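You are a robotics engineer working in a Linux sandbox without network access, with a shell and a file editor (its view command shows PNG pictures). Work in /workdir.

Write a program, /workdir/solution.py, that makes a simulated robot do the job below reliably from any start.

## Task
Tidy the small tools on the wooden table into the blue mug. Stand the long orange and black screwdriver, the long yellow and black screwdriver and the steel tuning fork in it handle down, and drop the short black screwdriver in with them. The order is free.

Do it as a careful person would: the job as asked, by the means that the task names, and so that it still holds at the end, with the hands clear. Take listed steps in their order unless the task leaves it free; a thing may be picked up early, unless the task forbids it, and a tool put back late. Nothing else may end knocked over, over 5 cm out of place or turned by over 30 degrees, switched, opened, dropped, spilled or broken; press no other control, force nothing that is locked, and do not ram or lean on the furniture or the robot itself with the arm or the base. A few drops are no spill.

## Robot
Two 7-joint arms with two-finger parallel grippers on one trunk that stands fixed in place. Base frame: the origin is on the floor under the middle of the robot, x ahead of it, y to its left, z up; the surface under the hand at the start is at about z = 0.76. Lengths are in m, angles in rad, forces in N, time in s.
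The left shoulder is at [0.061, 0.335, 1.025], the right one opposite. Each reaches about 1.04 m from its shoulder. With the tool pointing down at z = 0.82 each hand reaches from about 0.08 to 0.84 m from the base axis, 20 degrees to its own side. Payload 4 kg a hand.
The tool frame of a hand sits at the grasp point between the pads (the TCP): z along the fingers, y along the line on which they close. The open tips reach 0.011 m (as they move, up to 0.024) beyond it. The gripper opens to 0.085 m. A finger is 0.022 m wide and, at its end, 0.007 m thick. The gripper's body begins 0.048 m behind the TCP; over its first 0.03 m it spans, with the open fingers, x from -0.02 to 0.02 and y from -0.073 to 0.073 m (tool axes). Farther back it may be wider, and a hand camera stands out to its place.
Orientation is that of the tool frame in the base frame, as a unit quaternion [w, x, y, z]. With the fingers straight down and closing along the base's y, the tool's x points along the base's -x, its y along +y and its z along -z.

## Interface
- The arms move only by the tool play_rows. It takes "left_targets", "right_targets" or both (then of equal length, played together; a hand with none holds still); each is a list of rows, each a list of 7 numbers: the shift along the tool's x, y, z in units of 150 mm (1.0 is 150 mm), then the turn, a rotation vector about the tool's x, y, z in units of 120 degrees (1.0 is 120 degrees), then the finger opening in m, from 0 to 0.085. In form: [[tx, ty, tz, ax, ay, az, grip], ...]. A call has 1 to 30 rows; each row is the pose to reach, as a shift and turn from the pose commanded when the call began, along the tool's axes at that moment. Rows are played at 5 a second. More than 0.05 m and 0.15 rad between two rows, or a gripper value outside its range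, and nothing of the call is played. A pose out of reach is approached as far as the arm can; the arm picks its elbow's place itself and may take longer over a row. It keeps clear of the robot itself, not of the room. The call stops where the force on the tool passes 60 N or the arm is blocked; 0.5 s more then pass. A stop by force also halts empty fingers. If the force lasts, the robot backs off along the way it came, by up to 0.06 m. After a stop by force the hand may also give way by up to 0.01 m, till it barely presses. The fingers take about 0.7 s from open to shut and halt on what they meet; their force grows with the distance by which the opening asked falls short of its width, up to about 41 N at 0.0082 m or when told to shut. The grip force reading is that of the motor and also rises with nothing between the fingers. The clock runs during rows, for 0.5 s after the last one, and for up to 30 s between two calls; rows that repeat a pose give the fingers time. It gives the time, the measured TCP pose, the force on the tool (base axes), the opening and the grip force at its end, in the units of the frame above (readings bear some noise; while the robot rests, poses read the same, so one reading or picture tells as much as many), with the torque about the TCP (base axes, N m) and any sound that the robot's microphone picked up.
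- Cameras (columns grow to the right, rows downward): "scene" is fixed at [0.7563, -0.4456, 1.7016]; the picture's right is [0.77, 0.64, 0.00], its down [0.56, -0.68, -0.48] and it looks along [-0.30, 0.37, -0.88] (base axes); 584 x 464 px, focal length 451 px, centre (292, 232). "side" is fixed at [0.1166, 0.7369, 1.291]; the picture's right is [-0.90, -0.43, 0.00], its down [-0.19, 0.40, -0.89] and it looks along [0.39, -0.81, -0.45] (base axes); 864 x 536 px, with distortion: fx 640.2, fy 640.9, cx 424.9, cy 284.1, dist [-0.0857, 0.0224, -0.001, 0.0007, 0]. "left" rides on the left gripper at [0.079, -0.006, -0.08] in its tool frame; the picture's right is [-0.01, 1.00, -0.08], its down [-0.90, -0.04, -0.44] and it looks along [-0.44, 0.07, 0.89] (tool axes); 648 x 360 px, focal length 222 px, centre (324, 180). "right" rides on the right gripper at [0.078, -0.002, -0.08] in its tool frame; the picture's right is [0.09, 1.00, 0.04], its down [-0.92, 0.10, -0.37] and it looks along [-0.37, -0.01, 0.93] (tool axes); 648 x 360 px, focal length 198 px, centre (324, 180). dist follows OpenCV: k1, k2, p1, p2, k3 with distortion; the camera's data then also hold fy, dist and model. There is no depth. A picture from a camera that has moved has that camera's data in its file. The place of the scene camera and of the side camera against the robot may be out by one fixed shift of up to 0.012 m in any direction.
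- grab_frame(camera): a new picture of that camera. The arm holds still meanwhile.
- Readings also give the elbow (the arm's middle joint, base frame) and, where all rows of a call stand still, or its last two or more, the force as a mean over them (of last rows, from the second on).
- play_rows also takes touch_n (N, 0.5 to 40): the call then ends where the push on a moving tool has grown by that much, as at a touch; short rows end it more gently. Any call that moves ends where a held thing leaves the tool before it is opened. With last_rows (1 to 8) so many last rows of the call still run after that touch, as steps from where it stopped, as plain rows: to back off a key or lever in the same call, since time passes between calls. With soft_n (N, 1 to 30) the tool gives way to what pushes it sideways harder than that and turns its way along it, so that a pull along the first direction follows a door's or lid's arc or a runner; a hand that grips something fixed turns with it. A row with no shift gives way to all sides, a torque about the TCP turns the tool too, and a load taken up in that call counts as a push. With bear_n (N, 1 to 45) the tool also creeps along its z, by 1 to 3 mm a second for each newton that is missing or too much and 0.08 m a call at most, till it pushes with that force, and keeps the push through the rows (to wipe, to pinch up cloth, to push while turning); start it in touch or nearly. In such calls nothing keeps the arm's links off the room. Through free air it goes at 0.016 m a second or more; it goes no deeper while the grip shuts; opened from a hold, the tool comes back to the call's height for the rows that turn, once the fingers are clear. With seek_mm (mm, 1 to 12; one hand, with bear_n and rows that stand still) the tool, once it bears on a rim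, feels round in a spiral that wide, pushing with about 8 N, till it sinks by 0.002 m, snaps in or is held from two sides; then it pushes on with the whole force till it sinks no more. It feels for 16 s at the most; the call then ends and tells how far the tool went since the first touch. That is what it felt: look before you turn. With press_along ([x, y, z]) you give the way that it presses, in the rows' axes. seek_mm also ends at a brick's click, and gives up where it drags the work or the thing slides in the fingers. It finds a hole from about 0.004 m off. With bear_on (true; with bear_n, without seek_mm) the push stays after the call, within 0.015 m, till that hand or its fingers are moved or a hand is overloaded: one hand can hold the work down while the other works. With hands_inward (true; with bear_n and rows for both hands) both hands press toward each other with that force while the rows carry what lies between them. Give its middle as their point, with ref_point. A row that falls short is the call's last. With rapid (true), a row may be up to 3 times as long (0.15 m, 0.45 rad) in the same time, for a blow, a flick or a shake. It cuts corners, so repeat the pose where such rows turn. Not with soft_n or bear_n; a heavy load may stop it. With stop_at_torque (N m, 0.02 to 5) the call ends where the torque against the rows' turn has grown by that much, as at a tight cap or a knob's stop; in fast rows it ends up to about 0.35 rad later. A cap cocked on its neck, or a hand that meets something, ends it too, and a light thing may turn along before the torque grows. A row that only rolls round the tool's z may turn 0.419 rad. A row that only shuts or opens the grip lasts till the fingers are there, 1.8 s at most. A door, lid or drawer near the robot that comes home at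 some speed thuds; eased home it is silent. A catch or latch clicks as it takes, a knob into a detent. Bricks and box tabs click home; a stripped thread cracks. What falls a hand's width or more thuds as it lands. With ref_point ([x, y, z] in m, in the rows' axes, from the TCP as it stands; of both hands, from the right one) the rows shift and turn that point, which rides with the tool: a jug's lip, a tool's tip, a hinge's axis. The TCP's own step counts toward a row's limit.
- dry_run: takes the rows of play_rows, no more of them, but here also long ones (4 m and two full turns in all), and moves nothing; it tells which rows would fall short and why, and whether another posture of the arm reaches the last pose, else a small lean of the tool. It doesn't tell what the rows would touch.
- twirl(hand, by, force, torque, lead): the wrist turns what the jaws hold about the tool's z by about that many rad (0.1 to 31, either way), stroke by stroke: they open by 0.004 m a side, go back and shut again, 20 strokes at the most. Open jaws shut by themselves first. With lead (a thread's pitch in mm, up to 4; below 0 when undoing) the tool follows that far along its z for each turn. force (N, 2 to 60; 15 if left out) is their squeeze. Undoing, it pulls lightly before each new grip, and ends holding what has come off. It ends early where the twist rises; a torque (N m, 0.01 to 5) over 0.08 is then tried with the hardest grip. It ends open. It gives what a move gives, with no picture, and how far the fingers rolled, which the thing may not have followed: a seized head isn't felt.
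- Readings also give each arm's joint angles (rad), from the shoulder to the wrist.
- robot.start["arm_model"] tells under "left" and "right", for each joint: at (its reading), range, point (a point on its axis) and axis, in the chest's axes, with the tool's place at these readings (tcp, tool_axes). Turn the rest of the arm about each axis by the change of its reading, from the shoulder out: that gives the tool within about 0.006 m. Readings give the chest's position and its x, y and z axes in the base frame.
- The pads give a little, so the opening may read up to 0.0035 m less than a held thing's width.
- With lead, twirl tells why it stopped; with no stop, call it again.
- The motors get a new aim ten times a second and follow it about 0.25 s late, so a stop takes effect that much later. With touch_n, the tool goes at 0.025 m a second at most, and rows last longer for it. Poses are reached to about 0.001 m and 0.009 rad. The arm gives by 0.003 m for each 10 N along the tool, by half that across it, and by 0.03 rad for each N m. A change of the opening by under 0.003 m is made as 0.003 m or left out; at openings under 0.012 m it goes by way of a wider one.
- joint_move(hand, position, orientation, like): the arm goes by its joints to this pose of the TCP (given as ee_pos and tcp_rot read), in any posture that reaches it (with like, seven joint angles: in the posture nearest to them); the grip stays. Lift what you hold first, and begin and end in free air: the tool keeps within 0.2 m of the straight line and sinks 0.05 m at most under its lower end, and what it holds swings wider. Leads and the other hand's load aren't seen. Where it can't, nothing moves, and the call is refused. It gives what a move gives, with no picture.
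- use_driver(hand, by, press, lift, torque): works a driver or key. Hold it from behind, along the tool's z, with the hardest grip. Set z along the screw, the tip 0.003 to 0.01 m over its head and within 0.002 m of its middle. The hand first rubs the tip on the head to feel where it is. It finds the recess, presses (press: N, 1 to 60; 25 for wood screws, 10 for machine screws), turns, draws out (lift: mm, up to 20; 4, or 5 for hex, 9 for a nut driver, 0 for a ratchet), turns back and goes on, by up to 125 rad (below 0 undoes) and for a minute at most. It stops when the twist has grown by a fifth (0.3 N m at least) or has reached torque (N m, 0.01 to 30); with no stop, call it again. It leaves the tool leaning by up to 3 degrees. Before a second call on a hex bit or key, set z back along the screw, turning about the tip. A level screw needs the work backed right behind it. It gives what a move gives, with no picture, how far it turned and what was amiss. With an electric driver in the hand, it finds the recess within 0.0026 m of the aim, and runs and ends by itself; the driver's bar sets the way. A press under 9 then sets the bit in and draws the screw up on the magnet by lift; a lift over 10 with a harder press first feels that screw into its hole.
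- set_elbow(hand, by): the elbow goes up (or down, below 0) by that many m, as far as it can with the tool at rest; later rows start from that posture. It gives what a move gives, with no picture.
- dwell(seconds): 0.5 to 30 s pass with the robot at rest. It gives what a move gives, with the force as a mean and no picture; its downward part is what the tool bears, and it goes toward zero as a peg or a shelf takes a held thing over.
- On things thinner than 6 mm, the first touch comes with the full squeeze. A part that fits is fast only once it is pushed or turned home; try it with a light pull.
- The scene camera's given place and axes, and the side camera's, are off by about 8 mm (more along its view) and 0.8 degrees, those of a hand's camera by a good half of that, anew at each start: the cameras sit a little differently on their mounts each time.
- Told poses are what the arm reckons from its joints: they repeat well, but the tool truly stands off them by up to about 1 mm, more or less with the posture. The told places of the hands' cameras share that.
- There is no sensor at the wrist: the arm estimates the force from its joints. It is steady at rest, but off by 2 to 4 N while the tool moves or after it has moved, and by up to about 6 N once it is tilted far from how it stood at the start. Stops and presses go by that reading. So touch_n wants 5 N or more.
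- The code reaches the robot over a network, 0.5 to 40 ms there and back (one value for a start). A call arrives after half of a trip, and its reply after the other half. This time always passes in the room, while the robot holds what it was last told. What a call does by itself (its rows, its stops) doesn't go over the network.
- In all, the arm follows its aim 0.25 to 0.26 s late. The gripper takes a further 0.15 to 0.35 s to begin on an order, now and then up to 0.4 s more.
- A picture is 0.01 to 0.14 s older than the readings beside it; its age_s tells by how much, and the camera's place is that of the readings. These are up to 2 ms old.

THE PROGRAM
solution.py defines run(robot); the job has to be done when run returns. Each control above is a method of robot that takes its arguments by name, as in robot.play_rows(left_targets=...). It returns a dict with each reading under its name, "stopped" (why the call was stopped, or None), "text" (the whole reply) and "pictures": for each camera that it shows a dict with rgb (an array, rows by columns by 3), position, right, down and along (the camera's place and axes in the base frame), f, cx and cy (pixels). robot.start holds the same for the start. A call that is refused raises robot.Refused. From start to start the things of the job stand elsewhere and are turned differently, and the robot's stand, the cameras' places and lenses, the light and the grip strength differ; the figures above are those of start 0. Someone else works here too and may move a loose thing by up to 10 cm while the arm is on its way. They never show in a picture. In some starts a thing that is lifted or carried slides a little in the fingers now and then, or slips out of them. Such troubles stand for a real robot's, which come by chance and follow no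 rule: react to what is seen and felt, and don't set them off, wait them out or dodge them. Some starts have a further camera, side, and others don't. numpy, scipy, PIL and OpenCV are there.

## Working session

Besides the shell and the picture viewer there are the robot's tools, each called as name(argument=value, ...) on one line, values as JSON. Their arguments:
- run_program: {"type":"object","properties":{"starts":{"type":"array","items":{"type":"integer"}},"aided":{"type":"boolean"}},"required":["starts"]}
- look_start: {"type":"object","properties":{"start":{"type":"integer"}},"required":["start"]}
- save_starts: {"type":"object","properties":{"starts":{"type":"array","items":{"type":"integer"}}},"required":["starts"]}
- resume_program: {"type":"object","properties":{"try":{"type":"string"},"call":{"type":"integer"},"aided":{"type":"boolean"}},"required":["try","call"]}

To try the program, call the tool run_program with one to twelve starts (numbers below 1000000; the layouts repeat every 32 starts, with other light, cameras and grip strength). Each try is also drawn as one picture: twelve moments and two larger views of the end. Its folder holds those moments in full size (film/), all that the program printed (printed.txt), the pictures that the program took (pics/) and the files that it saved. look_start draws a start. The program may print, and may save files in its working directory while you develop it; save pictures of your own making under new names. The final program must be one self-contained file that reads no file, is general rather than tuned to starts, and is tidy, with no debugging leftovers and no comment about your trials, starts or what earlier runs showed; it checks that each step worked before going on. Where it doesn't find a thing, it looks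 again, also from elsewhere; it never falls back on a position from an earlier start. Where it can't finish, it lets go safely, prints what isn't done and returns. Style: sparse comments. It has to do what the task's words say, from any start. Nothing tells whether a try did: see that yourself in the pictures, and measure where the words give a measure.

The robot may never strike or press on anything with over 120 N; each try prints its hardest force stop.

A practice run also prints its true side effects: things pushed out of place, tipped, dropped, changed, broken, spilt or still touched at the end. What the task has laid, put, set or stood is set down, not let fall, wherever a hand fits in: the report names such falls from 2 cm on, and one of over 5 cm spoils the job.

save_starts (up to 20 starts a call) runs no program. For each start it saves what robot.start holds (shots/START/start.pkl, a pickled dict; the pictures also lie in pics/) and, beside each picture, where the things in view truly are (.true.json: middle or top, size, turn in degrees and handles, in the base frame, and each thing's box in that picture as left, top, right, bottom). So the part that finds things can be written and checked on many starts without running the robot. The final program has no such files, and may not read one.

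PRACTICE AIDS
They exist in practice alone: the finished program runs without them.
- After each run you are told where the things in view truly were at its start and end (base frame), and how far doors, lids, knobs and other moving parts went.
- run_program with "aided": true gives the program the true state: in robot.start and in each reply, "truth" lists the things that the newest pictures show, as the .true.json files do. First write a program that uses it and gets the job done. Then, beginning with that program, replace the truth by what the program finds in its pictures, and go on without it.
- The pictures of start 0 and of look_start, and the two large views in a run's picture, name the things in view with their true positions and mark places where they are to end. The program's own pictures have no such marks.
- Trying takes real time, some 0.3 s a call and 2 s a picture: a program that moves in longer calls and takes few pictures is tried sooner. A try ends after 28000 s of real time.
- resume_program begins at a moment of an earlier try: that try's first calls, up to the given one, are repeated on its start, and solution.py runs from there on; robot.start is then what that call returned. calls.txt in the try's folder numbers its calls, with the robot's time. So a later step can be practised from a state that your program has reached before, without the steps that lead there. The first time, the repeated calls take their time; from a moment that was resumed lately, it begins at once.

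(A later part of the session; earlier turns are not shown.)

```bash
cd /workdir; cat src/40_room.py; grep -v candidates runs/041_start202/log.txt | head -80
```

```text
# ---------------------------------------------------------------- the table and what is on it

AREA = ((0.08, 1.14), (-0.62, 0.62))


class Table:
    """The table top; its frame's x points from the robot to the wall."""

    def __init__(self, views):
        self.z = table_height(views)
        grid = plane((0.05, 1.25), (-0.8, 1.0), self.z, 0.005)
        kinds, seen = consensus(views, grid)
        patches, _ = ndimage.label(ndimage.binary_opening((kinds[..., WOOD] > 0.6) & (seen > 0.1), iterations=3))
        if not patches.any():
            raise Setback("the table was not found")
        top = patches == np.bincount(patches[patches > 0]).argmax()
        rise = np.gradient(kinds[..., WOOD], axis=0) * (ndimage.binary_dilation(top, iterations=8) & (seen > 0.1))
        options = []
        for yaw in rad(np.arange(-25, 25, 0.25)):
            depth = grid @ heading(yaw)
            profile, marks = np.histogram(depth, 700, (0, 1.4), weights=rise)
            profile = ndimage.gaussian_filter1d(profile, 2)
            front, back = (profile * (abs(marks[1:] - edge) < 0.05) for edge in np.percentile(depth[top], [0.5, 99.5]))
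            options.append((front.max() - back.min(), yaw, marks[front.argmax()], marks[back.argmin()]))
        _, yaw, near, far = max(options)
        self.axes = turns(Z, yaw)[:, :2]
        right, left = np.percentile(grid[top] @ self.axes[:, 1], [0.3, 99.7])
        self.low, self.high = np.array([near, right]), np.array([far, left + 0.3])

    def inside(self, points):
        """How far the points lie within the table's edges."""
        flat = points @ self.axes
        return np.minimum(flat - self.low, self.high - flat).min(-1)

    def inward(self, points, margin):
        """The shift that takes the points that far from the edges over which a thing could fall."""
        return np.maximum(0, self.low + margin - points @ self.axes) @ self.axes.T


def find_mug(views, table):
    feet = plane(*AREA, table.z, 0.005).reshape(-1, 3)
    feet = feet[table.inside(feet) > 0]
    contrast, seen = 0, 0.5
    for view in views:
        facing = unit(level(view.pose.p - feet))
        across = np.cross(Z, facing)
        wall = [feet + MUG_RADIUS * (np.cos(a) * facing + np.sin(a) * across) + Z * z
                for a in (-0.8, 0, 0.8) for z in (0.015, 0.08)]
        beside = [feet + 0.05 * (Z + across), feet + 0.05 * (Z - across), feet + Z * MUG_HEIGHT, feet + 0.05 * facing]
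        uv = view.project(np.array(wall + beside))
        blue, weight = sample(view.kinds[..., BLUE], uv), sample(view.clear, uv).min(0)
        contrast, seen = contrast + weight * (blue[:6].mean(0) - blue[6:].mean(0)), seen + weight
    fits = [fit_mug(views, feet[i]) for i in peaks(contrast / seen - 0.25, feet, 3, 0.015)]
    return max(fits, key=lambda found: found.quality * min(1, found.seen / 0.3), default=None)


def handle_balls(mug, way):
    bow = np.array([(0.048, 0.078), (0.063, 0.072), (0.072, 0.058), (0.07, 0.041), (0.061, 0.028), (0.047, 0.021)])
    return np.c_[mug + bow @ [way, Z], np.full(len(bow), 0.01)]


def find_handle(views, mug):
    ways = heading(rad(np.arange(0, 360, 4)))
    kinds = consensus(views, np.array([handle_balls(mug, way)[:, :3] for way in ways]))[0]
    rating = (kinds[..., BLUE] - 0.5 * kinds[..., WOOD]).mean(1)
    return ways[ndimage.gaussian_filter1d(rating, 1, mode="wrap").argmax()]


def ball_gaps(points, balls):
    """The distance from each point to the nearest of the balls."""
    gaps = [(cdist(part, balls[:, :3]) - balls[:, 3]).min(1, initial=1.0) for part in batches(points)]
    return np.hstack(gaps).reshape(points.shape[:-1])


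def find_tool(shape, views, table, mug, others, slab, hint):
    """Searches the table top for a tool that lies clear of the mug, the others and the slab, or rests on them."""
    taken = np.vstack([others, MUG.placed(STILL.shifted(mug))])
    solid = np.vstack([taken, slab])
    step = 0.002
    grid = plane(*AREA, table.z, step)
    on_table, near = table.inside(grid) > 0.003, table.inside(grid) > -0.25 * shape.length
    layers, seen = {}, np.zeros(near.shape)
    for thick in set(shape.balls[:, 3] > 0.01):
        place = shape.balls[(shape.balls[:, 3] > 0.01) == thick, 2].mean()
        layers[thick] = np.zeros((*on_table.shape, PLAIN + 1), np.float32)
        layers[thick][near], seen[near] = consensus(views, grid[near] + Z * (shape.rest - shape.droop * place), mug)
        layers[thick][~on_table, BLACK:STEEL + 1] *= 0.25
    main, thin = layers[shape is not FORK], layers[False]
    backing = np.maximum(thin[..., PLAIN], thin[..., WOOD] * (shape is not FORK))
    around = np.where(table.inside(grid) > 0.012, backing, 0.7)
    likely = ((main[..., shape.kinds[0]] > 0.3) & (blur(around, 8) > 0.2))[::2, ::2]
    seeds, odds = grid[::2, ::2][likely], ramp(seen[::2, ::2][likely], -0.05, 0.3)
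    odds *= ball_gaps(seeds, solid) > 0.002
    if hint is not None:
        odds *= 1 + ramp(norm(level(seeds - hint), axis=1), 0.3, 0.15)
    groups = [(shape.balls[shape.parts == part, 1:3], layers[ball[3] > 0.01][..., kind])
              for part, (ball, kind) in dict(zip(shape.parts, zip(shape.balls, shape.kinds))).items()]
    rim = abs(shape.balls[:, 1]) + 1.2 * shape.balls[:, 3] + 0.009
    groups += [(np.c_[sign * rim, shape.balls[:, 2]][::2], around) for sign in (1, -1)]
    groups += [(np.array([[0, -0.012], [0, shape.length + 0.012]]), around)]
    lead, ways = groups[0][0][:, 1].mean(), heading(rad(np.arange(0, 360, 3)))
    groups = [(spots, blur(rating, 0.7)) for spots, rating in groups]
    pixels, scores = np.float32((seeds - grid[0, 0])[:, None, 1::-1] / step), []
    for way in ways:
        score = np.float32(odds * ramp(table.inside(seeds + way * (shape.length / 2 - lead)), 0, 0.04) ** 0.5)
        for spots, rating in groups:
            offsets = (spots - [0, lead]) @ [np.cross(Z, way), way]
            score *= 0.1 + 0.9 * sample(rating, pixels + np.float32(offsets[:, 1::-1] / step)).mean(1)
        scores.append(score)
    ways, scores = ways[np.argmax(scores, 0)], np.max(scores, 0)
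    middles = seeds + ways * (shape.length / 2 - lead)

    def fits_in(pose):
        centres = shape.placed(pose)[:, :3]
        return (ball_gaps(centres, taken) > 0.002).mean() > 0.8 and ball_gaps(centres[2], slab) > 0.002

    def fitted(guess):
        found = fit_lying(shape, views, guess, screen(mug, others))
        if found.quality < 0.7 and (shape in LONG or ball_gaps(shape.placed(guess)[:, :3], solid).min() < 0.035):
            return fit_propped(shape, views, found, screen(mug, others))
        return found

    guesses = ((shape.lying(middles[i], ways[i], table.z), scores[i])
               for i in peaks(scores, np.c_[middles, 0.03 * ways], 30, 0.02))
    fits = list(itertools.islice(((fitted(guess), score) for guess, score in guesses if fits_in(guess)), 6))
    note('  candidates', shape.name, [(round(f.quality, 2), round(f.seen, 1), round(s, 2), fits_in(f.pose), round(f.pose.z[2] + shape.droop, 2)) for f, s in fits])  #D
    return max(((found, score) for found, score in fits if fits_in(found.pose)),
               key=lambda pair: pair[0].quality * pair[1] ** 0.1, default=[None])[0]


class Clutter:
    """What else stands on the table: the space over it through which no picture shows bare wood."""

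    STEP, HEIGHT, SLAB = 0.01, 0.17, 0.02

    def __init__(self, views, table, mug, known):
        base = plane((0.05, 1.2), (-0.75, 0.9), table.z + self.STEP / 2, self.STEP)
        kinds, raised = (consensus(views, base + Z * z, mug)[0] for z in (0, 0.055))
        covered = (kinds[..., WOOD] < 0.35) & (table.inside(base) > 0.012) & (ball_gaps(base, known) > 0.012)
        covered = ndimage.binary_closing(covered & (norm(level(base - mug), axis=2) > 0.075))
        lumps, count = ndimage.label(ndimage.binary_opening(covered, np.ones((3, 3))))
        self.flat, self.tall, self.block = np.zeros((3, *lumps.shape), bool)
        for lump in (lumps == label for label in range(1, count + 1)):
            area = lump.sum() * self.STEP ** 2
            corner = lump & (base @ table.axes[:, 0] > table.high[0] - 0.26) & (base[..., 1] > 0.1)
            if corner.sum() * self.STEP ** 2 > 0.012:
                # Little is seen behind and beyond a box at the wall, so that counts as taken.
                self.block |= ndimage.binary_erosion(corner, iterations=4).cumsum(0).cumsum(1) > 0
                self.tall |= ndimage.binary_dilation(self.block, iterations=8)
            elif 0.015 < area < 0.06 and kinds[lump, BLACK].mean() > 0.7:
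                self.flat |= lump
                continue
            if area > 0.01 or kinds[lump, YELLOW].mean() > 0.15:
                brass = ndimage.binary_dilation(lump, iterations=14) & (raised[..., ORANGE:YELLOW + 1].sum(2) > 0.4)
                self.tall |= ndimage.binary_dilation(lump | brass & (raised[..., WOOD] < 0.2), iterations=4)
        inner = base[ndimage.binary_erosion(self.flat)]
        self.slab = np.c_[inner + 0.003 * Z, np.full(len(inner), self.STEP)]
        self.table, self.cells = table, base[:, :, None] + Z * np.arange(0, self.HEIGHT, self.STEP)[:, None]
        self.wood, self.seen = np.zeros((2, *self.cells[self.tall].shape[:2]))
        self.wood[norm(level(self.cells[self.tall] - mug), axis=2) < 0.06] = 9
        self.carve(views, known)

    def carve(self, views, known):
        cells = self.cells[self.tall]
        self.wood[ball_gaps(cells, known) < 0.012] = 9
        for view in views:
            uv, eye = view.project(cells), view.pose.p
            landing = eye + (cells - eye) * (eye[2] - self.table.z) / np.maximum(eye[2] - cells[..., 2:], 1e-3)
            bare = sample(cv2.erode(blur(unpack(view.kinds[..., WOOD]), 1), None), uv) ** 2
            self.wood += bare * (self.table.inside(landing) > 0)
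            self.seen += sample(view.clear, uv) * (self.table.inside(landing) > 0)
        solid = np.zeros((*self.tall.shape, 45), bool)
        solid[self.tall, :cells.shape[1]] = self.wood < np.clip(0.2 * self.seen, 0.5, 1.1)
        solid[self.block, :cells.shape[1]] = True
        solid[self.flat, :round(self.SLAB / self.STEP)] = True
        lumps, _ = ndimage.label(solid)
        solid &= np.isin(lumps, lumps[..., :2]) & (np.bincount(lumps.ravel()) > 30)[lumps]
        solid[0, 0, 0] = True
        self.room = ndimage.distance_transform_edt(~solid, self.STEP)

    def gaps(self, points):
        index = np.moveaxis((points - self.cells[0, 0, 0]) / self.STEP, -1, 0)
        return ndimage.map_coordinates(self.room, index, order=1, mode="nearest") - 0.7 * self.STEP
[16 14s] ways [62.3741  9.5799  9.0974  7.9801  8.5814  8.0074  7.679   7.5685  7.8478  8.3553  8.3264  8.769   9.4497]
[16 14s] survey: table 0.7522 way 15.0 mug [0.6945 0.0354 0.7522]
[16 14s] PICK tuning fork left 0.77 [-1.  0.  0.]
[22 53s] #1 lying tuning q 0.77 seen 1.28 d [0 2 1] [1 0 0] ERR [ 0.6  0.2 -0.9]
[25 58s] #2 lying tuning q 0.80 seen 1.00 d [0 0 0] [0 0 0] ERR [ 0.8  0.1 -0.6]
[27 62s] touch [ 0.0012  0.0002 -0.0015] [0.9, 1.0, 0.7]
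[29 63s] #3 lying tuning q 0.76 seen 1.00 d [0 0 0] [0 0 0] ERR [ 0.6  0.1 -0.5]
[30 64s] width 0.02
[32 69s]   route 3 [[39, -8, 10], [50, -4, 12], [48, -13, 12]]
[39 84s] MISPLACED tuning fork
[42 84s] #4 search tuning q 0.71 seen 1.32 d [0 0 0] [0 0 0] ERR [ 0.1 -1.5 -9.6]
[42 84s] PICK tuning fork left 0.77 [-1.  0.  0.]
[46 90s] #5 lying tuning q 0.77 seen 1.26 d [  1   1 -13] [0 0 0] ERR [ 0.3  3.4 -9.1]
[49 95s] #6 lying tuning q 0.78 seen 1.00 d [-1  1  1] [1 0 0] ERR [-0.2  0.3 -0.8]
[52 99s] #7 lying tuning q 0.72 seen 1.00 d [-1  0 -1] [0 0 0] ERR [-0.2  1.4 -0.5]
[53 101s] width 0.02
[55 104s] LAY tuning fork [ 0.5    -0.02    0.7552]
[55 104s]   route 3 [[47, -11, 10], [49, -6, 11], [50, -2, 10]]
[61 116s] SETBACK the tuning fork had to be laid down again
[61 116s] PICK tuning fork right 1.81 [-1.  0.  0.]
[71 134s] #8 lying tuning q 0.87 seen 1.07 d [ 0 -1  1] [0 0 0] ERR [ 0.6  0.4 -1. ]
[74 139s] #9 lying tuning q 0.87 seen 1.00 d [0 0 0] [0 0 0] ERR [ 0.7  0.6 -1. ]
[76 143s] touch [ 0.0003 -0.0001 -0.0008] [-1.2, 1.3, 0.2]
[78 144s] #10 lying tuning q 0.75 seen 1.00 d [0 0 5] [0 0 0] ERR [ 0.6 -4.3 -1.2]
[79 145s] width 0.02
[81 148s] PUT tuning fork
[81 148s]   route 5 [[50, -2, 10], [49, -6, 13], [50, -7, 16], [56, -4, 18], [64, 2, 19]]
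[91 174s] #11 held tuning q 0.46 seen 1.60 d [-1 -1 -1] [0 0 0] ERR [ 2.1  1.2 -2.1]
[91 174s] #12 mug mug q 0.99 seen 0.65 d [0 1 1] [0 0 0] ERR [ 0.1  1.  -0.1]
[95 177s] #13 held tuning q 0.54 seen 1.47 d [ 3 -1  0] [0 0 0] ERR [-0.2  0.6 -1.8]
[95 177s] #14 mug mug q 1.01 seen 0.54 d [0 0 1] [0 0 0] ERR [-0.2  0.9 -0.1]
[97 182s] down [0.0004 0.0002 0.0897] [2.6, 2.5, 0.0] 0.02
[98 187s] down [ 0.0003 -0.0001  0.0003] [2.3, 3.9, 4.1] 0.02
[98 187s]   TRUE mug [0. 0. 0.] 0 | tuni [26  2 68] 83
[105 194s]   TRUE mug [0. 0. 0.] 0 | tuni [27  1 67] 81
[105 194s] #15 mug mug q 0.86 seen 1.22 d [2 0 1] [0 0 0] ERR [ 1.4  0.9 -0.1]
[105 194s] #16 standing tuning q 0.66 seen 1.08 d [-6  2  4] [-1  1  3] ERR [ 2.7  0.3 -0.7] AT [[23, 0, 22], [31, 0, 96]]
[105 194s] PICK orange screwdriver left 0.0 [-1.  0.  0.]
[114 216s] #17 lying orange q 0.83 seen 1.41 d [0 0 0] [0 0 0] H [ 0  0 47]
[117 221s] #18 lying orange q 0.83 seen 0.86 d [0 0 0] [0 0 0] H [ 0  1 47]
[120 224s] #19 lying orange q 0.85 seen 0.64 d [0 0 0] [0 0 0] H [ 0  1 47]
[121 226s] width 0.006
[123 229s]   route 4 [[41, 16, 11], [49, 8, 12], [52, -1, 13], [48, -9, 12]]
[131 246s] MISPLACED orange screwdriver
[131 246s]   leeway orange screwdriver [4]
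[134 246s] #20 search orange q 0.33 seen 0.93 d [0 0 0] [0 0 0] H [16 10 45]
[141 261s] #21 search orange q 0.33 seen 1.48 d [0 0 0] [0 0 0] H [15  4 45]
[146 275s] #22 search orange q 0.30 seen 1.81 d [0 0 0] [0 0 0] H [15  9 50]
[152 293s] #23 search orange q 0.31 seen 1.89 d [0 0 0] [0 0 0] H [15  2 48]
[156 304s] #24 search orange q 0.33 seen 1.98 d [0 0 0] [0 0 0] H [15  9 50]
[161 318s] #25 search orange q 0.35 seen 1.64 d [0 0 0] [0 0 0] H [15  8 50]
[171 354s] #26 search orange q 0.36 seen 1.34 d [0 0 0] [0 0 0] H [15  6 52]
[184 393s] #27 search orange q 0.29 seen 1.08 d [0 0 0] [0 0 0] H [15 24 38]
[191 413s] #28 search orange q 0.18 seen 1.58 d [0 0 0] [0 0 0] H [14  7  8]
[198 427s] #29 search orange q 0.40 seen 0.34 d [0 0 0] [0 0 0] H [ -16  -57 -567]
[202 437s] #30 search orange q 0.40 seen 0.46 d [0 0 0] [0 0 0] H [ -20  -46 -566]
[202 437s] SETBACK the orange screwdriver was not found
[202 437s]   leeway orange screwdriver [4]
[205 437s] #31 search orange q 0.38 seen 0.27 d [0 0 0] [0 0 0] H [ 53 185 758]
[213 457s] #32 search orange q 0.38 seen 0.26 d [0 0 0] [0 0 0] H [ 51 181 765]
[219 480s] #33 search orange q 0.31 seen 1.82 d [0 0 0] [0 0 0] H [15  6 50]
[224 497s] #34 search orange q 0.30 seen 1.78 d [0 0 0] [0 0 0] H [15  2 49]
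[228 506s] #35 search orange q 0.30 seen 1.79 d [0 0 0] [0 0 0] H [15  1 49]
[233 521s] #36 search orange q 0.34 seen 1.60 d [0 0 0] [0 0 0] H [15  5 48]
[241 550s] #37 search orange q 0.34 seen 1.19 d [0 0 0] [0 0 0] H [15  5 49]
[248 572s] #38 search orange q 0.28 seen 1.15 d [0 0 0] [0 0 0] H [ 14 -17  35]
[254 586s] #39 search orange q 0.32 seen 1.07 d [0 0 0] [0 0 0] H [15 22 38]
[260 606s] #40 search orange q 0.33 seen 1.27 d [0 0 0] [0 0 0] H [14 23 39]
[268 621s] #41 search orange q 0.40 seen 0.34 d [0 0 0] [0 0 0] H [ -17  -78 -566]
[272 632s] #42 search orange q 0.38 seen 0.46 d [0 0 0] [0 0 0] H [ -18  -61 -564]
[272 632s] SETBACK the orange screwdriver was not found
[272 632s]   leeway orange screwdriver [4]
[275 632s] #43 search orange q 0.41 seen 0.37 d [0 0 0] [0 0 0] H [   9  630 -138]
[283 652s] #44 search orange q 0.41 seen 0.37 d [0 0 0] [0 0 0] H [   8  629 -141]
[288 669s] #45 search orange q 0.29 seen 1.81 d [0 0 0] [0 0 0] H [16 13 50]
[294 686s] #46 search orange q 0.31 seen 1.91 d [0 0 0] [0 0 0] H [15  6 48]
[298 696s] #47 search orange q 0.41 seen 2.00 d [0 0 0] [0 0 0] H [ 0 -1 55]
[303 710s] #48 search orange q 0.43 seen 1.53 d [0 0 0] [0 0 0] H [ 1 -1 54]
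[312 745s] #49 search orange q 0.35 seen 1.34 d [0 0 0] [0 0 0] H [15  8 52]
[325 782s] #50 search orange q 0.30 seen 1.08 d [0 0 0] [0 0 0] H [15 24 37]
```

```bash
cd /workdir; cat src/30_shapes.py; cat dev/x_slab.py; cat dev/load.py; cat dev/t_propped.py; cat dev/t_find.py; cat dev/sub.py; ls runs/041_start202 | head -30
```

```text
# ---------------------------------------------------------------- the things


class Shape:
    """A thing in its own frame: the origin at its butt, z along it; lying on the table, x is up.

    rods: (from, to, y, radius from, radius to, kind); ends: (middle, y, radius, signed depth);
    rings: (place, radius, half the visible arc in degrees); rest, droop: how its axis lies on a table.
    """

    def __init__(self, name, rods, ends, rings, rest=0.0, droop=0.0):
        self.name, self.ends, self.rings, self.rest, self.droop = name, ends, rings, rest, droop
        self.length = max(rod[1] for rod in rods)
        stations = []
        for part, (start, stop, y, first, last, kind) in enumerate(rods):
            count = int(np.ceil((stop - start) / 0.007))
            stations += [(0, y, start + (stop - start) * t, first + (last - first) * t, kind, part)
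                         for t in (np.arange(count) + 0.5) / count]
        stations = np.array(stations)
        self.balls, (self.kinds, self.parts) = stations[:, :4], stations[:, 4:].T.astype(int)

    def outline(self, eye):
        """Points and normals of the edges seen from the eye, and the spots of the surface that face it."""
        facing = unit(level(eye))
        across = np.cross(Z, facing)
        middles, radii = self.balls[:, :3], self.balls[:, 3:]
        points = [middles + radii * across, middles - radii * across]
        normals = [np.tile(across, (2 * len(radii), 1))]
        for place, y, radius, depth in self.ends:
            onward = np.sign(depth) * unit(np.cross(eye - place * Z, across))
            ways = heading(rad(np.linspace(-55, 55, 8 if radius > 0.005 else 3)))[:, :2] @ [onward, across]
            points.append([0, y, place] + ways * [radius, radius, abs(depth)])
            normals.append(unit(ways / [radius, radius, abs(depth)]))
        for place, radius, arc in self.rings:
            ways = heading(rad(np.linspace(-arc, arc, 2 + int(radius * arc * 7))))[:, :2] @ [facing, across]
            points.append(place * Z + radius * ways)
            normals.append(unit(np.cross(np.cross(Z, ways), eye - points[-1])))
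        return np.vstack(points), np.vstack(normals), middles + radii * facing

    def placed(self, pose):
        return np.c_[pose(self.balls[:, :3]), self.balls[:, 3]]

    def middle(self, pose):
        return pose(Z * self.length / 2)

    def lying(self, middle, way, table):
        way = unit(level(way))
        butt = level(middle - way * self.length / 2) + Z * (table + self.rest)
        return Pose(butt, frame(way - Z * self.droop, Z))


def long_driver(name, colour, length):
    rods = [(0.008, 0.017, 0, 0.0158, 0.0168, colour), (0.017, 0.055, 0, 0.0167, 0.0162, BLACK),
            (0.055, 0.08, 0, 0.0162, 0.013, BLACK), (0.08, 0.1, 0, 0.0133, 0.014, colour),
            (0.106, length, 0, 0.0028, 0.0028, STEEL)]
    ends = [(0.012, 0, 0.0165, -0.012), (0.097, 0, 0.014, 0.008), (length - 0.004, 0, 0.003, 0.004)]
    return Shape(name, rods, ends, [(0.017, 0.0165, 55), (0.08, 0.013, 55)], 0.0172, 0.054)


MUG_RADIUS, MUG_BORE, MUG_HEIGHT, MUG_FLOOR = 0.039, 0.0345, 0.095, 0.006
MUG = Shape("mug", [(0.006, 0.091, 0, MUG_RADIUS - 0.0025, MUG_RADIUS - 0.0005, BLUE)], [],
            [(0.002, MUG_RADIUS - 0.003, 70), (MUG_HEIGHT - 0.0005, MUG_RADIUS - 0.0005, 176)])
ORANGE_DRIVER = long_driver("orange screwdriver", ORANGE, 0.205)
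YELLOW_DRIVER = long_driver("yellow screwdriver", YELLOW, 0.215)
STUBBY = Shape("short screwdriver",
               [(0.007, 0.028, 0, 0.0175, 0.017, BLACK), (0.028, 0.049, 0, 0.0163, 0.0122, BLACK),
                (0.053, 0.094, 0, 0.0028, 0.0028, STEEL)],
               [(0.009, 0, 0.018, -0.009), (0.048, 0, 0.0135, 0.004), (0.09, 0, 0.003, 0.004)], [], 0.0183, 0.105)
FORK = Shape("tuning fork",
             [(0, 0.04, 0, 0.003, 0.003, STEEL)] + [(0.04, 0.122, y, 0.0032, 0.0032, STEEL) for y in (-0.007, 0.007)],
             [(0.001, 0, 0.003, -0.001)] + [(s, y, 0.003, depth) for y in (-0.007, 0.007)
                                            for s, depth in ((0.041, -0.001), (0.121, 0.001))], [], 0.003)
LONG = (ORANGE_DRIVER, YELLOW_DRIVER)
TOOLS = (*LONG, STUBBY, FORK)

Fit = namedtuple("Fit", "pose quality seen")


def behind_mug(eye, points, mug):
    """Whether the mug's wall stands between the eye and each point."""
    start, way = points - mug, eye - points
    a, b = dot(level(way), way), dot(level(start), way)
    room = b * b - a * (dot(level(start), start) - MUG_RADIUS ** 2)
    t = (-b + np.sqrt(np.maximum(room, 0)) * np.array([[-1], [1]])) / a
    return (room > 0) & ((t > 0) & (t < 1) & (start[:, 2] + t * way[:, 2] < MUG_HEIGHT + 0.003)).any(0)


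def screen(mug, balls):
    """A test of which points the mug or the balls hide from an eye."""
    def hidden(eye, points):
        rays, centres = unit(points - eye), balls[:, :3] - eye
        along = rays @ centres.T
        hit = (dot(centres, centres) - along ** 2 < balls[:, 3] ** 2) & (along < norm(points - eye, axis=1)[:, None])
        return hit.any(1) | (mug is not None and behind_mug(eye, points, mug))
    return hidden


def likeness(shape, views, pose, shifts, spins, fine, hidden):
    """How well the pictures show the shape at each small move from the pose, and how much of it they see."""
    total, seen = np.zeros(len(shifts)), 0.0
    for view in views:
        points, normals, spots = shape.outline(pose.inverse()(view.pose.p))
        local, n = np.vstack([points, spots]), len(points)
        weight = view.at(view.clear, pose(local)) / len(local)
        weight *= min(1.0, view.f[0] / norm(view.pose.p - shape.middle(pose)) / 1000) ** 2
        if hidden:
            weight *= ~hidden(view.pose.p, pose(local))
        if not weight.any():
            continue
        angle = 2 * bearing(view.project(pose(points + 1e-3 * normals)) - view.project(pose(points)))
        uv = view.project(pose(local @ spins.transpose(0, 2, 1) + shifts[:, None]))
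        total += 2 * dot(sample(view.edges[fine], uv[:, :n]), heading(angle)[:, :2]) @ weight[:n]
        total += sample(view.kinds, uv[:, n:])[:, np.arange(len(spots)), shape.kinds] @ weight[n:]
        seen += weight.sum()
    return total / (seen + 1e-6), seen


def fit(shape, views, guess, spread, pivot=None, hidden=None, penalty=None, crowd=150):
    """The pose near the guess that the pictures show; spread: three shifts and three turns in its own axes."""
    pivot = Z * (shape.length / 2 if pivot is None else pivot)

    def moves(x):
        spins = rot(x[:, 3:] * spread[3:])
        return x[:, :3] * spread[:3] + pivot - spins @ pivot, spins

    best, root = np.zeros((1, 6)), np.eye(6)
    for turn in range(13):
        x = np.vstack([best, best.mean(0) + RNG.normal(size=(crowd * (3 if turn < 2 else 1), 6)) @ root.T])
        shifts, spins = moves(x)
        pose = guess @ Pose(shifts[0], spins[0])
        quality, seen = likeness(shape, views, pose, (shifts - shifts[0]) @ spins[0], spins[0].T @ spins,
                                 turn > 3, hidden)
        if penalty:
            quality -= penalty(guess(shifts), guess.R @ spins)
        order = np.argsort(0.003 * dot(x, x) - quality)[:crowd // 7]
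        best = x[order]
        root = np.linalg.cholesky(0.25 * root @ root.T + 0.9 * np.cov(best.T))
    return Fit(guess @ Pose(shifts[order[0]], spins[order[0]]), quality[order[0]], seen)


def evidence(found):
    return (found.quality - 0.35) * np.sqrt(found.seen)


def best_of(fits):
    return max(filter(None, fits), key=evidence, default=None)


def fit_lying(shape, views, guess, hidden):
    spread = [0.0004, 0.005, 0.005, 0.012 / shape.length, 0.003, 0]
    first = fit(shape, views, guess, spread, None, hidden)
    # A tool's shadow looks much like the tool, so try to both sides as well.
    tip = first.pose(Z * shape.length)
    sides = [first.pose.turned(Z * sign * 0.02 / shape.length, tip) for sign in (1, -1)]
    return best_of([first] + [fit(shape, views, side, spread, None, hidden) for side in sides if first.quality < 0.7])


def fit_propped(shape, views, flat, hidden):
    """The better of a flat fit and those in which one end of the tool rests on something."""
    def sunk(p, R):
        heights = p[:, 2:] + R[:, 2] @ shape.balls[:, :3].T
        return 20 * np.maximum(0, shape.placed(flat.pose)[:, 2] - heights).max(1)

    spread = [0.003, 0.006, 0.005, 0.015 / shape.length, 0.012 / shape.length, 0]
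    guesses = (flat.pose.turned(sign * 0.02 / shape.length * flat.pose.R[:, 1], flat.pose(Z * end))
               for sign, end in ((1, 0), (-1, shape.length)))
    propped = best_of(fit(shape, views, guess, spread, None, hidden, sunk, 300) for guess in guesses)
    return propped if propped.quality > flat.quality + 0.12 else flat


def fit_mug(views, place, hidden=None):
    return fit(MUG, views, STILL.shifted(place), [0.004, 0.004, 0.0004, 0, 0, 0], None, hidden)


def consensus(views, points, mug=None):
    """The mean rating of the points over the pictures that see them, and the weight of those."""
    ratings, seen = [], []
    for part in batches(points):
        total, weights = 0, 1e-3
        for view in views:
            offset, uv = view.pose.p - part, view.project(part)
            weight = np.minimum(1, (view.f[0] / 1000) ** 2 * abs(offset[:, 2]) / norm(offset, axis=1) ** 3)
            if mug is not None:
                weight *= ~behind_mug(view.pose.p, part, mug)
            total += weight[:, None] * sample(view.kinds, uv)
            weights += weight * sample(view.clear, uv)
        ratings.append(np.float32(total / weights[:, None]))
        seen.append(weights)
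    return np.vstack(ratings).reshape(*points.shape[:-1], -1), np.hstack(seen).reshape(points.shape[:-1])


def peaks(scores, places, count, apart):
    """The indices of the best few scores at distinct places."""
    scores = scores.copy()
    while count and scores.size and scores.max() > 0:
        best, count = scores.argmax(), count - 1
        yield best
        scores[(norm(places - places[best], axis=1) < apart) | (scores < 0.35 * scores[best])] = 0

_work = Job.work
def work(self):
    sp, P, body = self.space, self.planner, self.body
    def misplace(shape, poses):
        for _ in range(4):
            try:
                for h in list(sp.held): self.check_hold(h)
                if shape not in sp.lying and not sp.held: self.scout.seek(shape)
                opt, pose = next((o, p) for o in P.takes(shape) for p in poses if len(P.picks(shape, p, o.hand, o.grasp, BRUSH)[0]))
                self.pick(shape, opt); hand, grasp = opt.hand, opt.grasp
                q, _, c = P.picks(shape, pose, hand, grasp, BRUSH); sp.travel(hand, q, c)
                above, near, at = pick_path(pose @ grasp.hold.inverse())
                body.move(hand, near); body.feel(hand, at); body.grip(hand, grasp.gap); del sp.held[hand]; body.move(hand, near, above, step=.012); body.grip(hand, OPEN)
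                self.scout.last_seen[shape] = shape.middle(pose); note('MISPLACED', shape.name); return
            except (Setback, StopIteration, KeyError) as e: note('x', repr(e))
    c = sp.clutter; base = c.cells[:, :, 0][c.flat]
    T = DEV['truth']['kitchen scale']; mid = np.array(T['centre']); a = heading(rad(T['yaw'])); out = a * np.sign(a[1]); along = np.cross(Z, out)
    e = mid + 0.085 * out; k = int(sp.mug[0] * 1e4) % 2
    def prop(shape, back, drop, s=1):
        poses = [shape.lying(e + d * along + (shape.length / 2 - back) * out, s * out, sp.table.z + .019) for d in (0, .05, -.05)]
        return [p.turned(np.cross(Z, out) * drop * f, e + .009 * Z) for f in (1, 0) for p in poses]
    self.steps.update({s: 99 for s in (ORANGE_DRIVER, YELLOW_DRIVER, STUBBY)})
    misplace(FORK, prop(FORK, .025, .15, (1, -1)[k])); _work(self); self.steps[ORANGE_DRIVER] = 0
    misplace(ORANGE_DRIVER, prop(ORANGE_DRIVER, .03, .08)); self.steps[YELLOW_DRIVER] = 0
    _work(self); self.steps[STUBBY] = 0
    misplace(STUBBY, prop(STUBBY, .012, .2))
    _work(self)
Job.work = work
import glob,pickle,sys,time
def source(upto='99'):
    return '\n\n'.join(open(f).read() for f in sorted(glob.glob('/workdir/src/*.py')) if f.split('/')[-1][:2]<=upto)
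for _f in sorted(glob.glob('/workdir/src/*.py')): exec(compile(open(_f).read(),_f,'exec'),globals())
np.set_printoptions(precision=3,suppress=True,linewidth=200)
sys.path.insert(0,'/workdir/dev')
from mont import mont
def chest_of(st): return Pose(np.array(st['chest position']),rot(rotvec(np.array(st['chest axes']).T)))
RUNS=(1,2,3,5,6,7,9,12,13,14,16,19)
def qmat(q): return Rotation.from_quat(np.roll(q,-1)).as_matrix()
def survey_views(n):
    import os
    d=f'/workdir/runs/016_start{n}'
    st=pickle.load(open(d+'/start.pkl','rb')); S=pickle.load(open(d+'/shots.pkl','rb'))
    arms={h:Arm(st['arm_model'][h],chest_of(st)) for h in HANDS}; q={h:np.array([st[h+'_joint angles']]) for h in HANDS}
    s=None
    def balls():
        b=[arms[h].balls(q[h],hand_balls(.085)) for h in HANDS]
        if s:
            for x,h in zip(b,HANDS): x[0][0][:-ARM_BALLS]=Pose(*s['pose'][h])(hand_balls(.085)[:,:3])
        return np.vstack([np.c_[x[0][0],x[1]] for x in b]),STILL
    V=[View(c,p,*balls()) for c,p in st['pictures'].items() if c!='side']
    for s in S:
        for h in HANDS:
            for P in arms[h].pose(q[h][0]).steps_to(Pose(*s['pose'][h]),.03,.1): q[h]=arms[h].follow(q[h],P)[0]
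        if s['cam']!='side': V.append(View(s['cam'],s['pic'],*balls()))
    f=f'/tmp/cal{n}.pkl'
    if not os.path.exists(f): pickle.dump({k:tuple(v) for k,v in calibrate(V).items()},open(f,'wb'))
    cal=pickle.load(open(f,'rb'))
    for v in V: v.correct(Pose(*cal[v.camera]))
    wood={c:np.median(np.vstack([v.wood_samples() for v in V if v.camera==c]),0) for c in cal}
    for v in V: v.sort_colours(wood[v.camera])
    return V,S[-1]['truth'],st
TN=dict(orange='cross screwdriver',yellow='flat screwdriver',short='stubby screwdriver',fork='tuning fork')
def true_line(T,k):
    t=T[TN[k]]; a=heading(rad(t['yaw'])); return np.array(t['centre'])-a*t['size'][0]/2,a
def true_mug(T):
    t=T['mug']; c=np.array(t['centre'])-0.019*heading(rad(t['yaw'])); c[2]=t['foot_top_z'][0]; return c

PAL=np.array([[60,90,60],[255,0,255],[110,110,110],[0,100,255],[0,255,255],[255,60,0]],np.float32)
def showk(k): return np.clip(k@PAL,0,255).astype(np.uint8)

def draw(v,items,centre,half=60,zoom=3):
    c=v.project(centre[None])[0]; o=c-half
    im=cv2.warpAffine((255*(v.rgb[...,::-1]/255.)**.65).astype(np.uint8),np.array([[zoom,0,-o[0]*zoom],[0,zoom,-o[1]*zoom]],float),(int(2*half*zoom),)*2,flags=cv2.INTER_CUBIC)
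    for sh,P,col in items:
        pts=P(sh.outline(P.inverse()(v.pose.p))[0])
        for u in (v.project(pts)-o)*zoom:
            if abs(u).max()<5000: cv2.circle(im,(int(round(u[0])),int(round(u[1]))),1,col,-1)
    return im
np.set_printoptions(legacy='1.25')

def note(*a): print(*a)
def check(*a): pass
def report(*a): pass
def dump(*a): pass
def unpickle_all(p):
    out=[]
    try:
        with open(p,'rb') as f:
            while True: out.append(pickle.load(f))
    except (EOFError,FileNotFoundError): return out
SH={s.name:s for s in (*TOOLS,MUG)}
TRUE={'orange screwdriver': 'cross screwdriver', 'yellow screwdriver': 'flat screwdriver', 'short screwdriver': 'stubby screwdriver', 'tuning fork': 'tuning fork', 'mug': 'mug'}
class Run:
    def __init__(s,name):
        s.d='/workdir/runs/'+name
        s.raw={v[0]:v for v in unpickle_all(s.d+'/views.pkl')}; s.states=unpickle_all(s.d+'/states.pkl'); s.checks={c['n']:c for c in unpickle_all(s.d+'/checks.pkl')}
    def view(s,ident):
        _,cam,meta,png,balls=s.raw[ident]; st=s.states[0]
        v=View(cam,dict(meta,rgb=cv2.imdecode(png,1)),balls,Pose(*st['offsets'][cam])); v.sort_colours(st['woods'][cam]); v.ident=ident; return v
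    def survey(s): return [s.view(i) for i in s.raw if int(i.split('_')[0])<=s.states[0]['calls']]
    def views(s,n): return [s.view(i) for i in s.checks[n]['views']]
    def job(s,k=0):
        st=s.states[k]
        class R: start=st['start']
        j=Job.__new__(Job); b=j.body=Body(R); sc=j.scout=Scout.__new__(Scout); sc.body=b; sc.last_seen={}; sc.confirmed=set(TOOLS); j.steps,j.setbacks,j.straightened=Counter(),Counter(),Counter(); b.state=st['state']; b.offsets={k:Pose(*v) for k,v in st['offsets'].items()}; b.woods=st['woods']; b.gap=st['gap']
        sc.mounts={k:Pose(*v) for k,v in st['mounts'].items()}
        t=Table.__new__(Table); t.__dict__.update(st['table']); sp=j.space=Space(b,t,st['mug'],st['handle'])
        sp.lying={SH[k]:Pose(*v) for k,v in st['lying'].items()}; sp.standing={SH[k]:Pose(*v) for k,v in st['standing'].items()}; sp.held={h:(SH[k],Pose(*v)) for h,(k,v) in st['held'].items()}
        c=sp.clutter=Clutter.__new__(Clutter); c.room=ndimage.distance_transform_edt(~np.unpackbits(st['solid'],axis=2)[...,:45].astype(bool),.01); c.cells=st['corner'][None,None,None]
        sc.space=sp; sc.planner=j.planner=Planner(sp); j.way=st['way']; j.stuck=None; return j
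    def show(s,ns,half=None,zoom=None,cols=6,out='/tmp/m.png'):
        ims=[]
        for n in ns:
            c=s.checks[n]; sh=SH[c['shape']]; P=Pose(*c['found'][0])
            for v in s.views(n):
                h=half or max(20,.62*max(sh.length,.13)*v.f[0]/norm(v.pose.p-sh.middle(P)))
                im=cv2.resize(draw(v,[(sh,P,(0,255,0))],sh.middle(P),h,130/h),(260,260))
                cv2.putText(im,f"#{n} {v.ident} {c['found'][1]:.2f}",(2,12),0,.45,(0,255,255)); ims.append(im)
        grid(ims,cols,out)
def grid(ims,cols,out='/tmp/m.png'):
    cols=min(cols,len(ims)); H=max(i.shape[0] for i in ims); W=max(i.shape[1] for i in ims); o=np.zeros((H*-(-len(ims)//cols),W*cols,3),np.uint8)
    for k,i in enumerate(ims): o[k//cols*H:,k%cols*W:][:i.shape[0],:i.shape[1]]=i
    cv2.imwrite(out,o)
exec(open('/workdir/dev/load.py').read())
import json
r=Run('040_start207'); j=r.job(len(r.states)-1); sp=j.space; sp.held={}; st=r.states[0]
j0=r.job(0); sp.clutter=Clutter(r.survey(),sp.table,j0.space.mug,j0.space.things())
print(len(sp.clutter.slab), sp.clutter.slab.min(0), sp.clutter.slab.max(0))
def pv(name):
    d='/workdir/runs/039_start207/pics/'+name; cam=name.split('_')[1]; m=json.load(open(d+'.json')); m['rgb']=cv2.imread(d+'.png')[...,::-1]
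    b=np.array([[0,0,3.,.01]])
    if cam in HANDS:
        H=Pose(np.array(m['position']),rot(rotvec(np.column_stack([m[k] for k in ('right','down','along')]))))@j.scout.mounts[cam].inverse(); hb=hand_balls(OPEN); b=np.c_[H(hb[:,:3]),hb[:,3]]
    v=View(cam,m,b,Pose(*st['offsets'][cam])); v.sort_colours(st['woods'][cam]); v.ident=name; return v
names=sorted([f.split('/')[-1][:-4] for f in glob.glob('/workdir/runs/039_start207/pics/*.png')],key=lambda n:int(n.split('_')[0]))
k0=names.index('202_scene')
if __name__=='__main__':
  ims=[]
  for k in range(k0+1,k0+14,2):
    V=[pv(n) for n in names[max(k0-2,k-6):k] if 'side' not in n]; t=time.time()
    f=j.scout.find_lying(STUBBY,V,np.array([.45,-.08,.9])); print([v.ident for v in V],round(time.time()-t,1))
    if f:
        print('  ->',f.quality,f.seen,f.pose.p-Z*sp.table.z,f.pose.z)
        for v in V[-2:]:
            h=.07*v.f[0]/norm(v.pose.p-f.pose.p); ims.append(cv2.resize(draw(v,[(STUBBY,f.pose,(0,255,0))],STUBBY.middle(f.pose),h,100/h),(200,200)))
  grid(ims,7)
exec(open('/workdir/dev/load.py').read())
import os
from multiprocessing import Pool
def note(*a): pass
def one(name):
    r=Run(name); j=r.job(0); sp=j.space; V=r.survey(); was=dict(sp.lying); sp.lying={}; sp.clutter=None; o=name
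    for s in TOOLS:
        f=j.scout.find_lying(s,V)
        if f and f.quality>SURE: sp.lying[s]=f.pose
        if s not in was or s not in sp.lying or apart(s,f.pose,was[s])>.006: o+=' SURVEY %s %s %s'%(s.name,f and round(f.quality,2),s in was and f and round(apart(s,f.pose,was[s]),3))
    sp.clutter=Clutter(V,sp.table,sp.mug,sp.things()); o+=' slab %d'%len(sp.clutter.slab)
    for n,c in r.checks.items():
        if c['tag']=='search' and c['shape']!='mug' and c['found'][1]>.57 and abs(c['found'][0][1][2,2])<.5:
            s=SH[c['shape']]; st=[x for x in r.states if x['calls']<=int(c['views'][-1].split('_')[0])][-1]
            sp.lying={SH[k]:Pose(*v) for k,v in st['lying'].items()}; sp.mug=c['mug']; P=Pose(*c['found'][0])
            f=j.scout.find_lying(s,r.views(n),P.p+[-.1,.05,0]); ok=f and f.quality>.57 and apart(s,f.pose,P)<.008
            o+=' ok' if ok else ' BAD#%d %s %.2f->%s %s'%(n,s.name[:5],c['found'][1],f and round(f.quality,2),f and round(apart(s,f.pose,P),3))
    return o
names=[os.path.basename(d) for d in sorted(glob.glob('/workdir/runs/0[234]*')) if os.path.exists(d+'/states.pkl') and d.split('/')[-1][:3] in sys.argv[1:]]
with Pool(2) as p:
    for o in p.imap(one,names): print(o,flush=True)
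def sub(p,*pairs):
    p='/workdir/'+p; s=open(p).read()
    for a,b in pairs:
        if isinstance(a,tuple): a=s[s.index(a[0]):s.index(a[1],s.index(a[0]))] if a[1] else s[s.index(a[0]):]
        assert s.count(a)>=1,(p,a); s=s.replace(a,b)
    open(p,'w').write(s)
calls.txt
checks.pkl
film
film.png
log.txt
pics
printed.txt
solution.py
states.pkl
views.pkl
```

```bash
cd /workdir; cat dev/show.py; python3 dev/show.py 041_start202 22 24 47 && ls -la /tmp/m.png
```

```text
exec(open('/workdir/dev/load.py').read())
Run(sys.argv[1]).show([int(a) for a in sys.argv[2:]])
-rw-r--r-- 1 agent agent 1901460 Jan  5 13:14 /tmp/m.png
```

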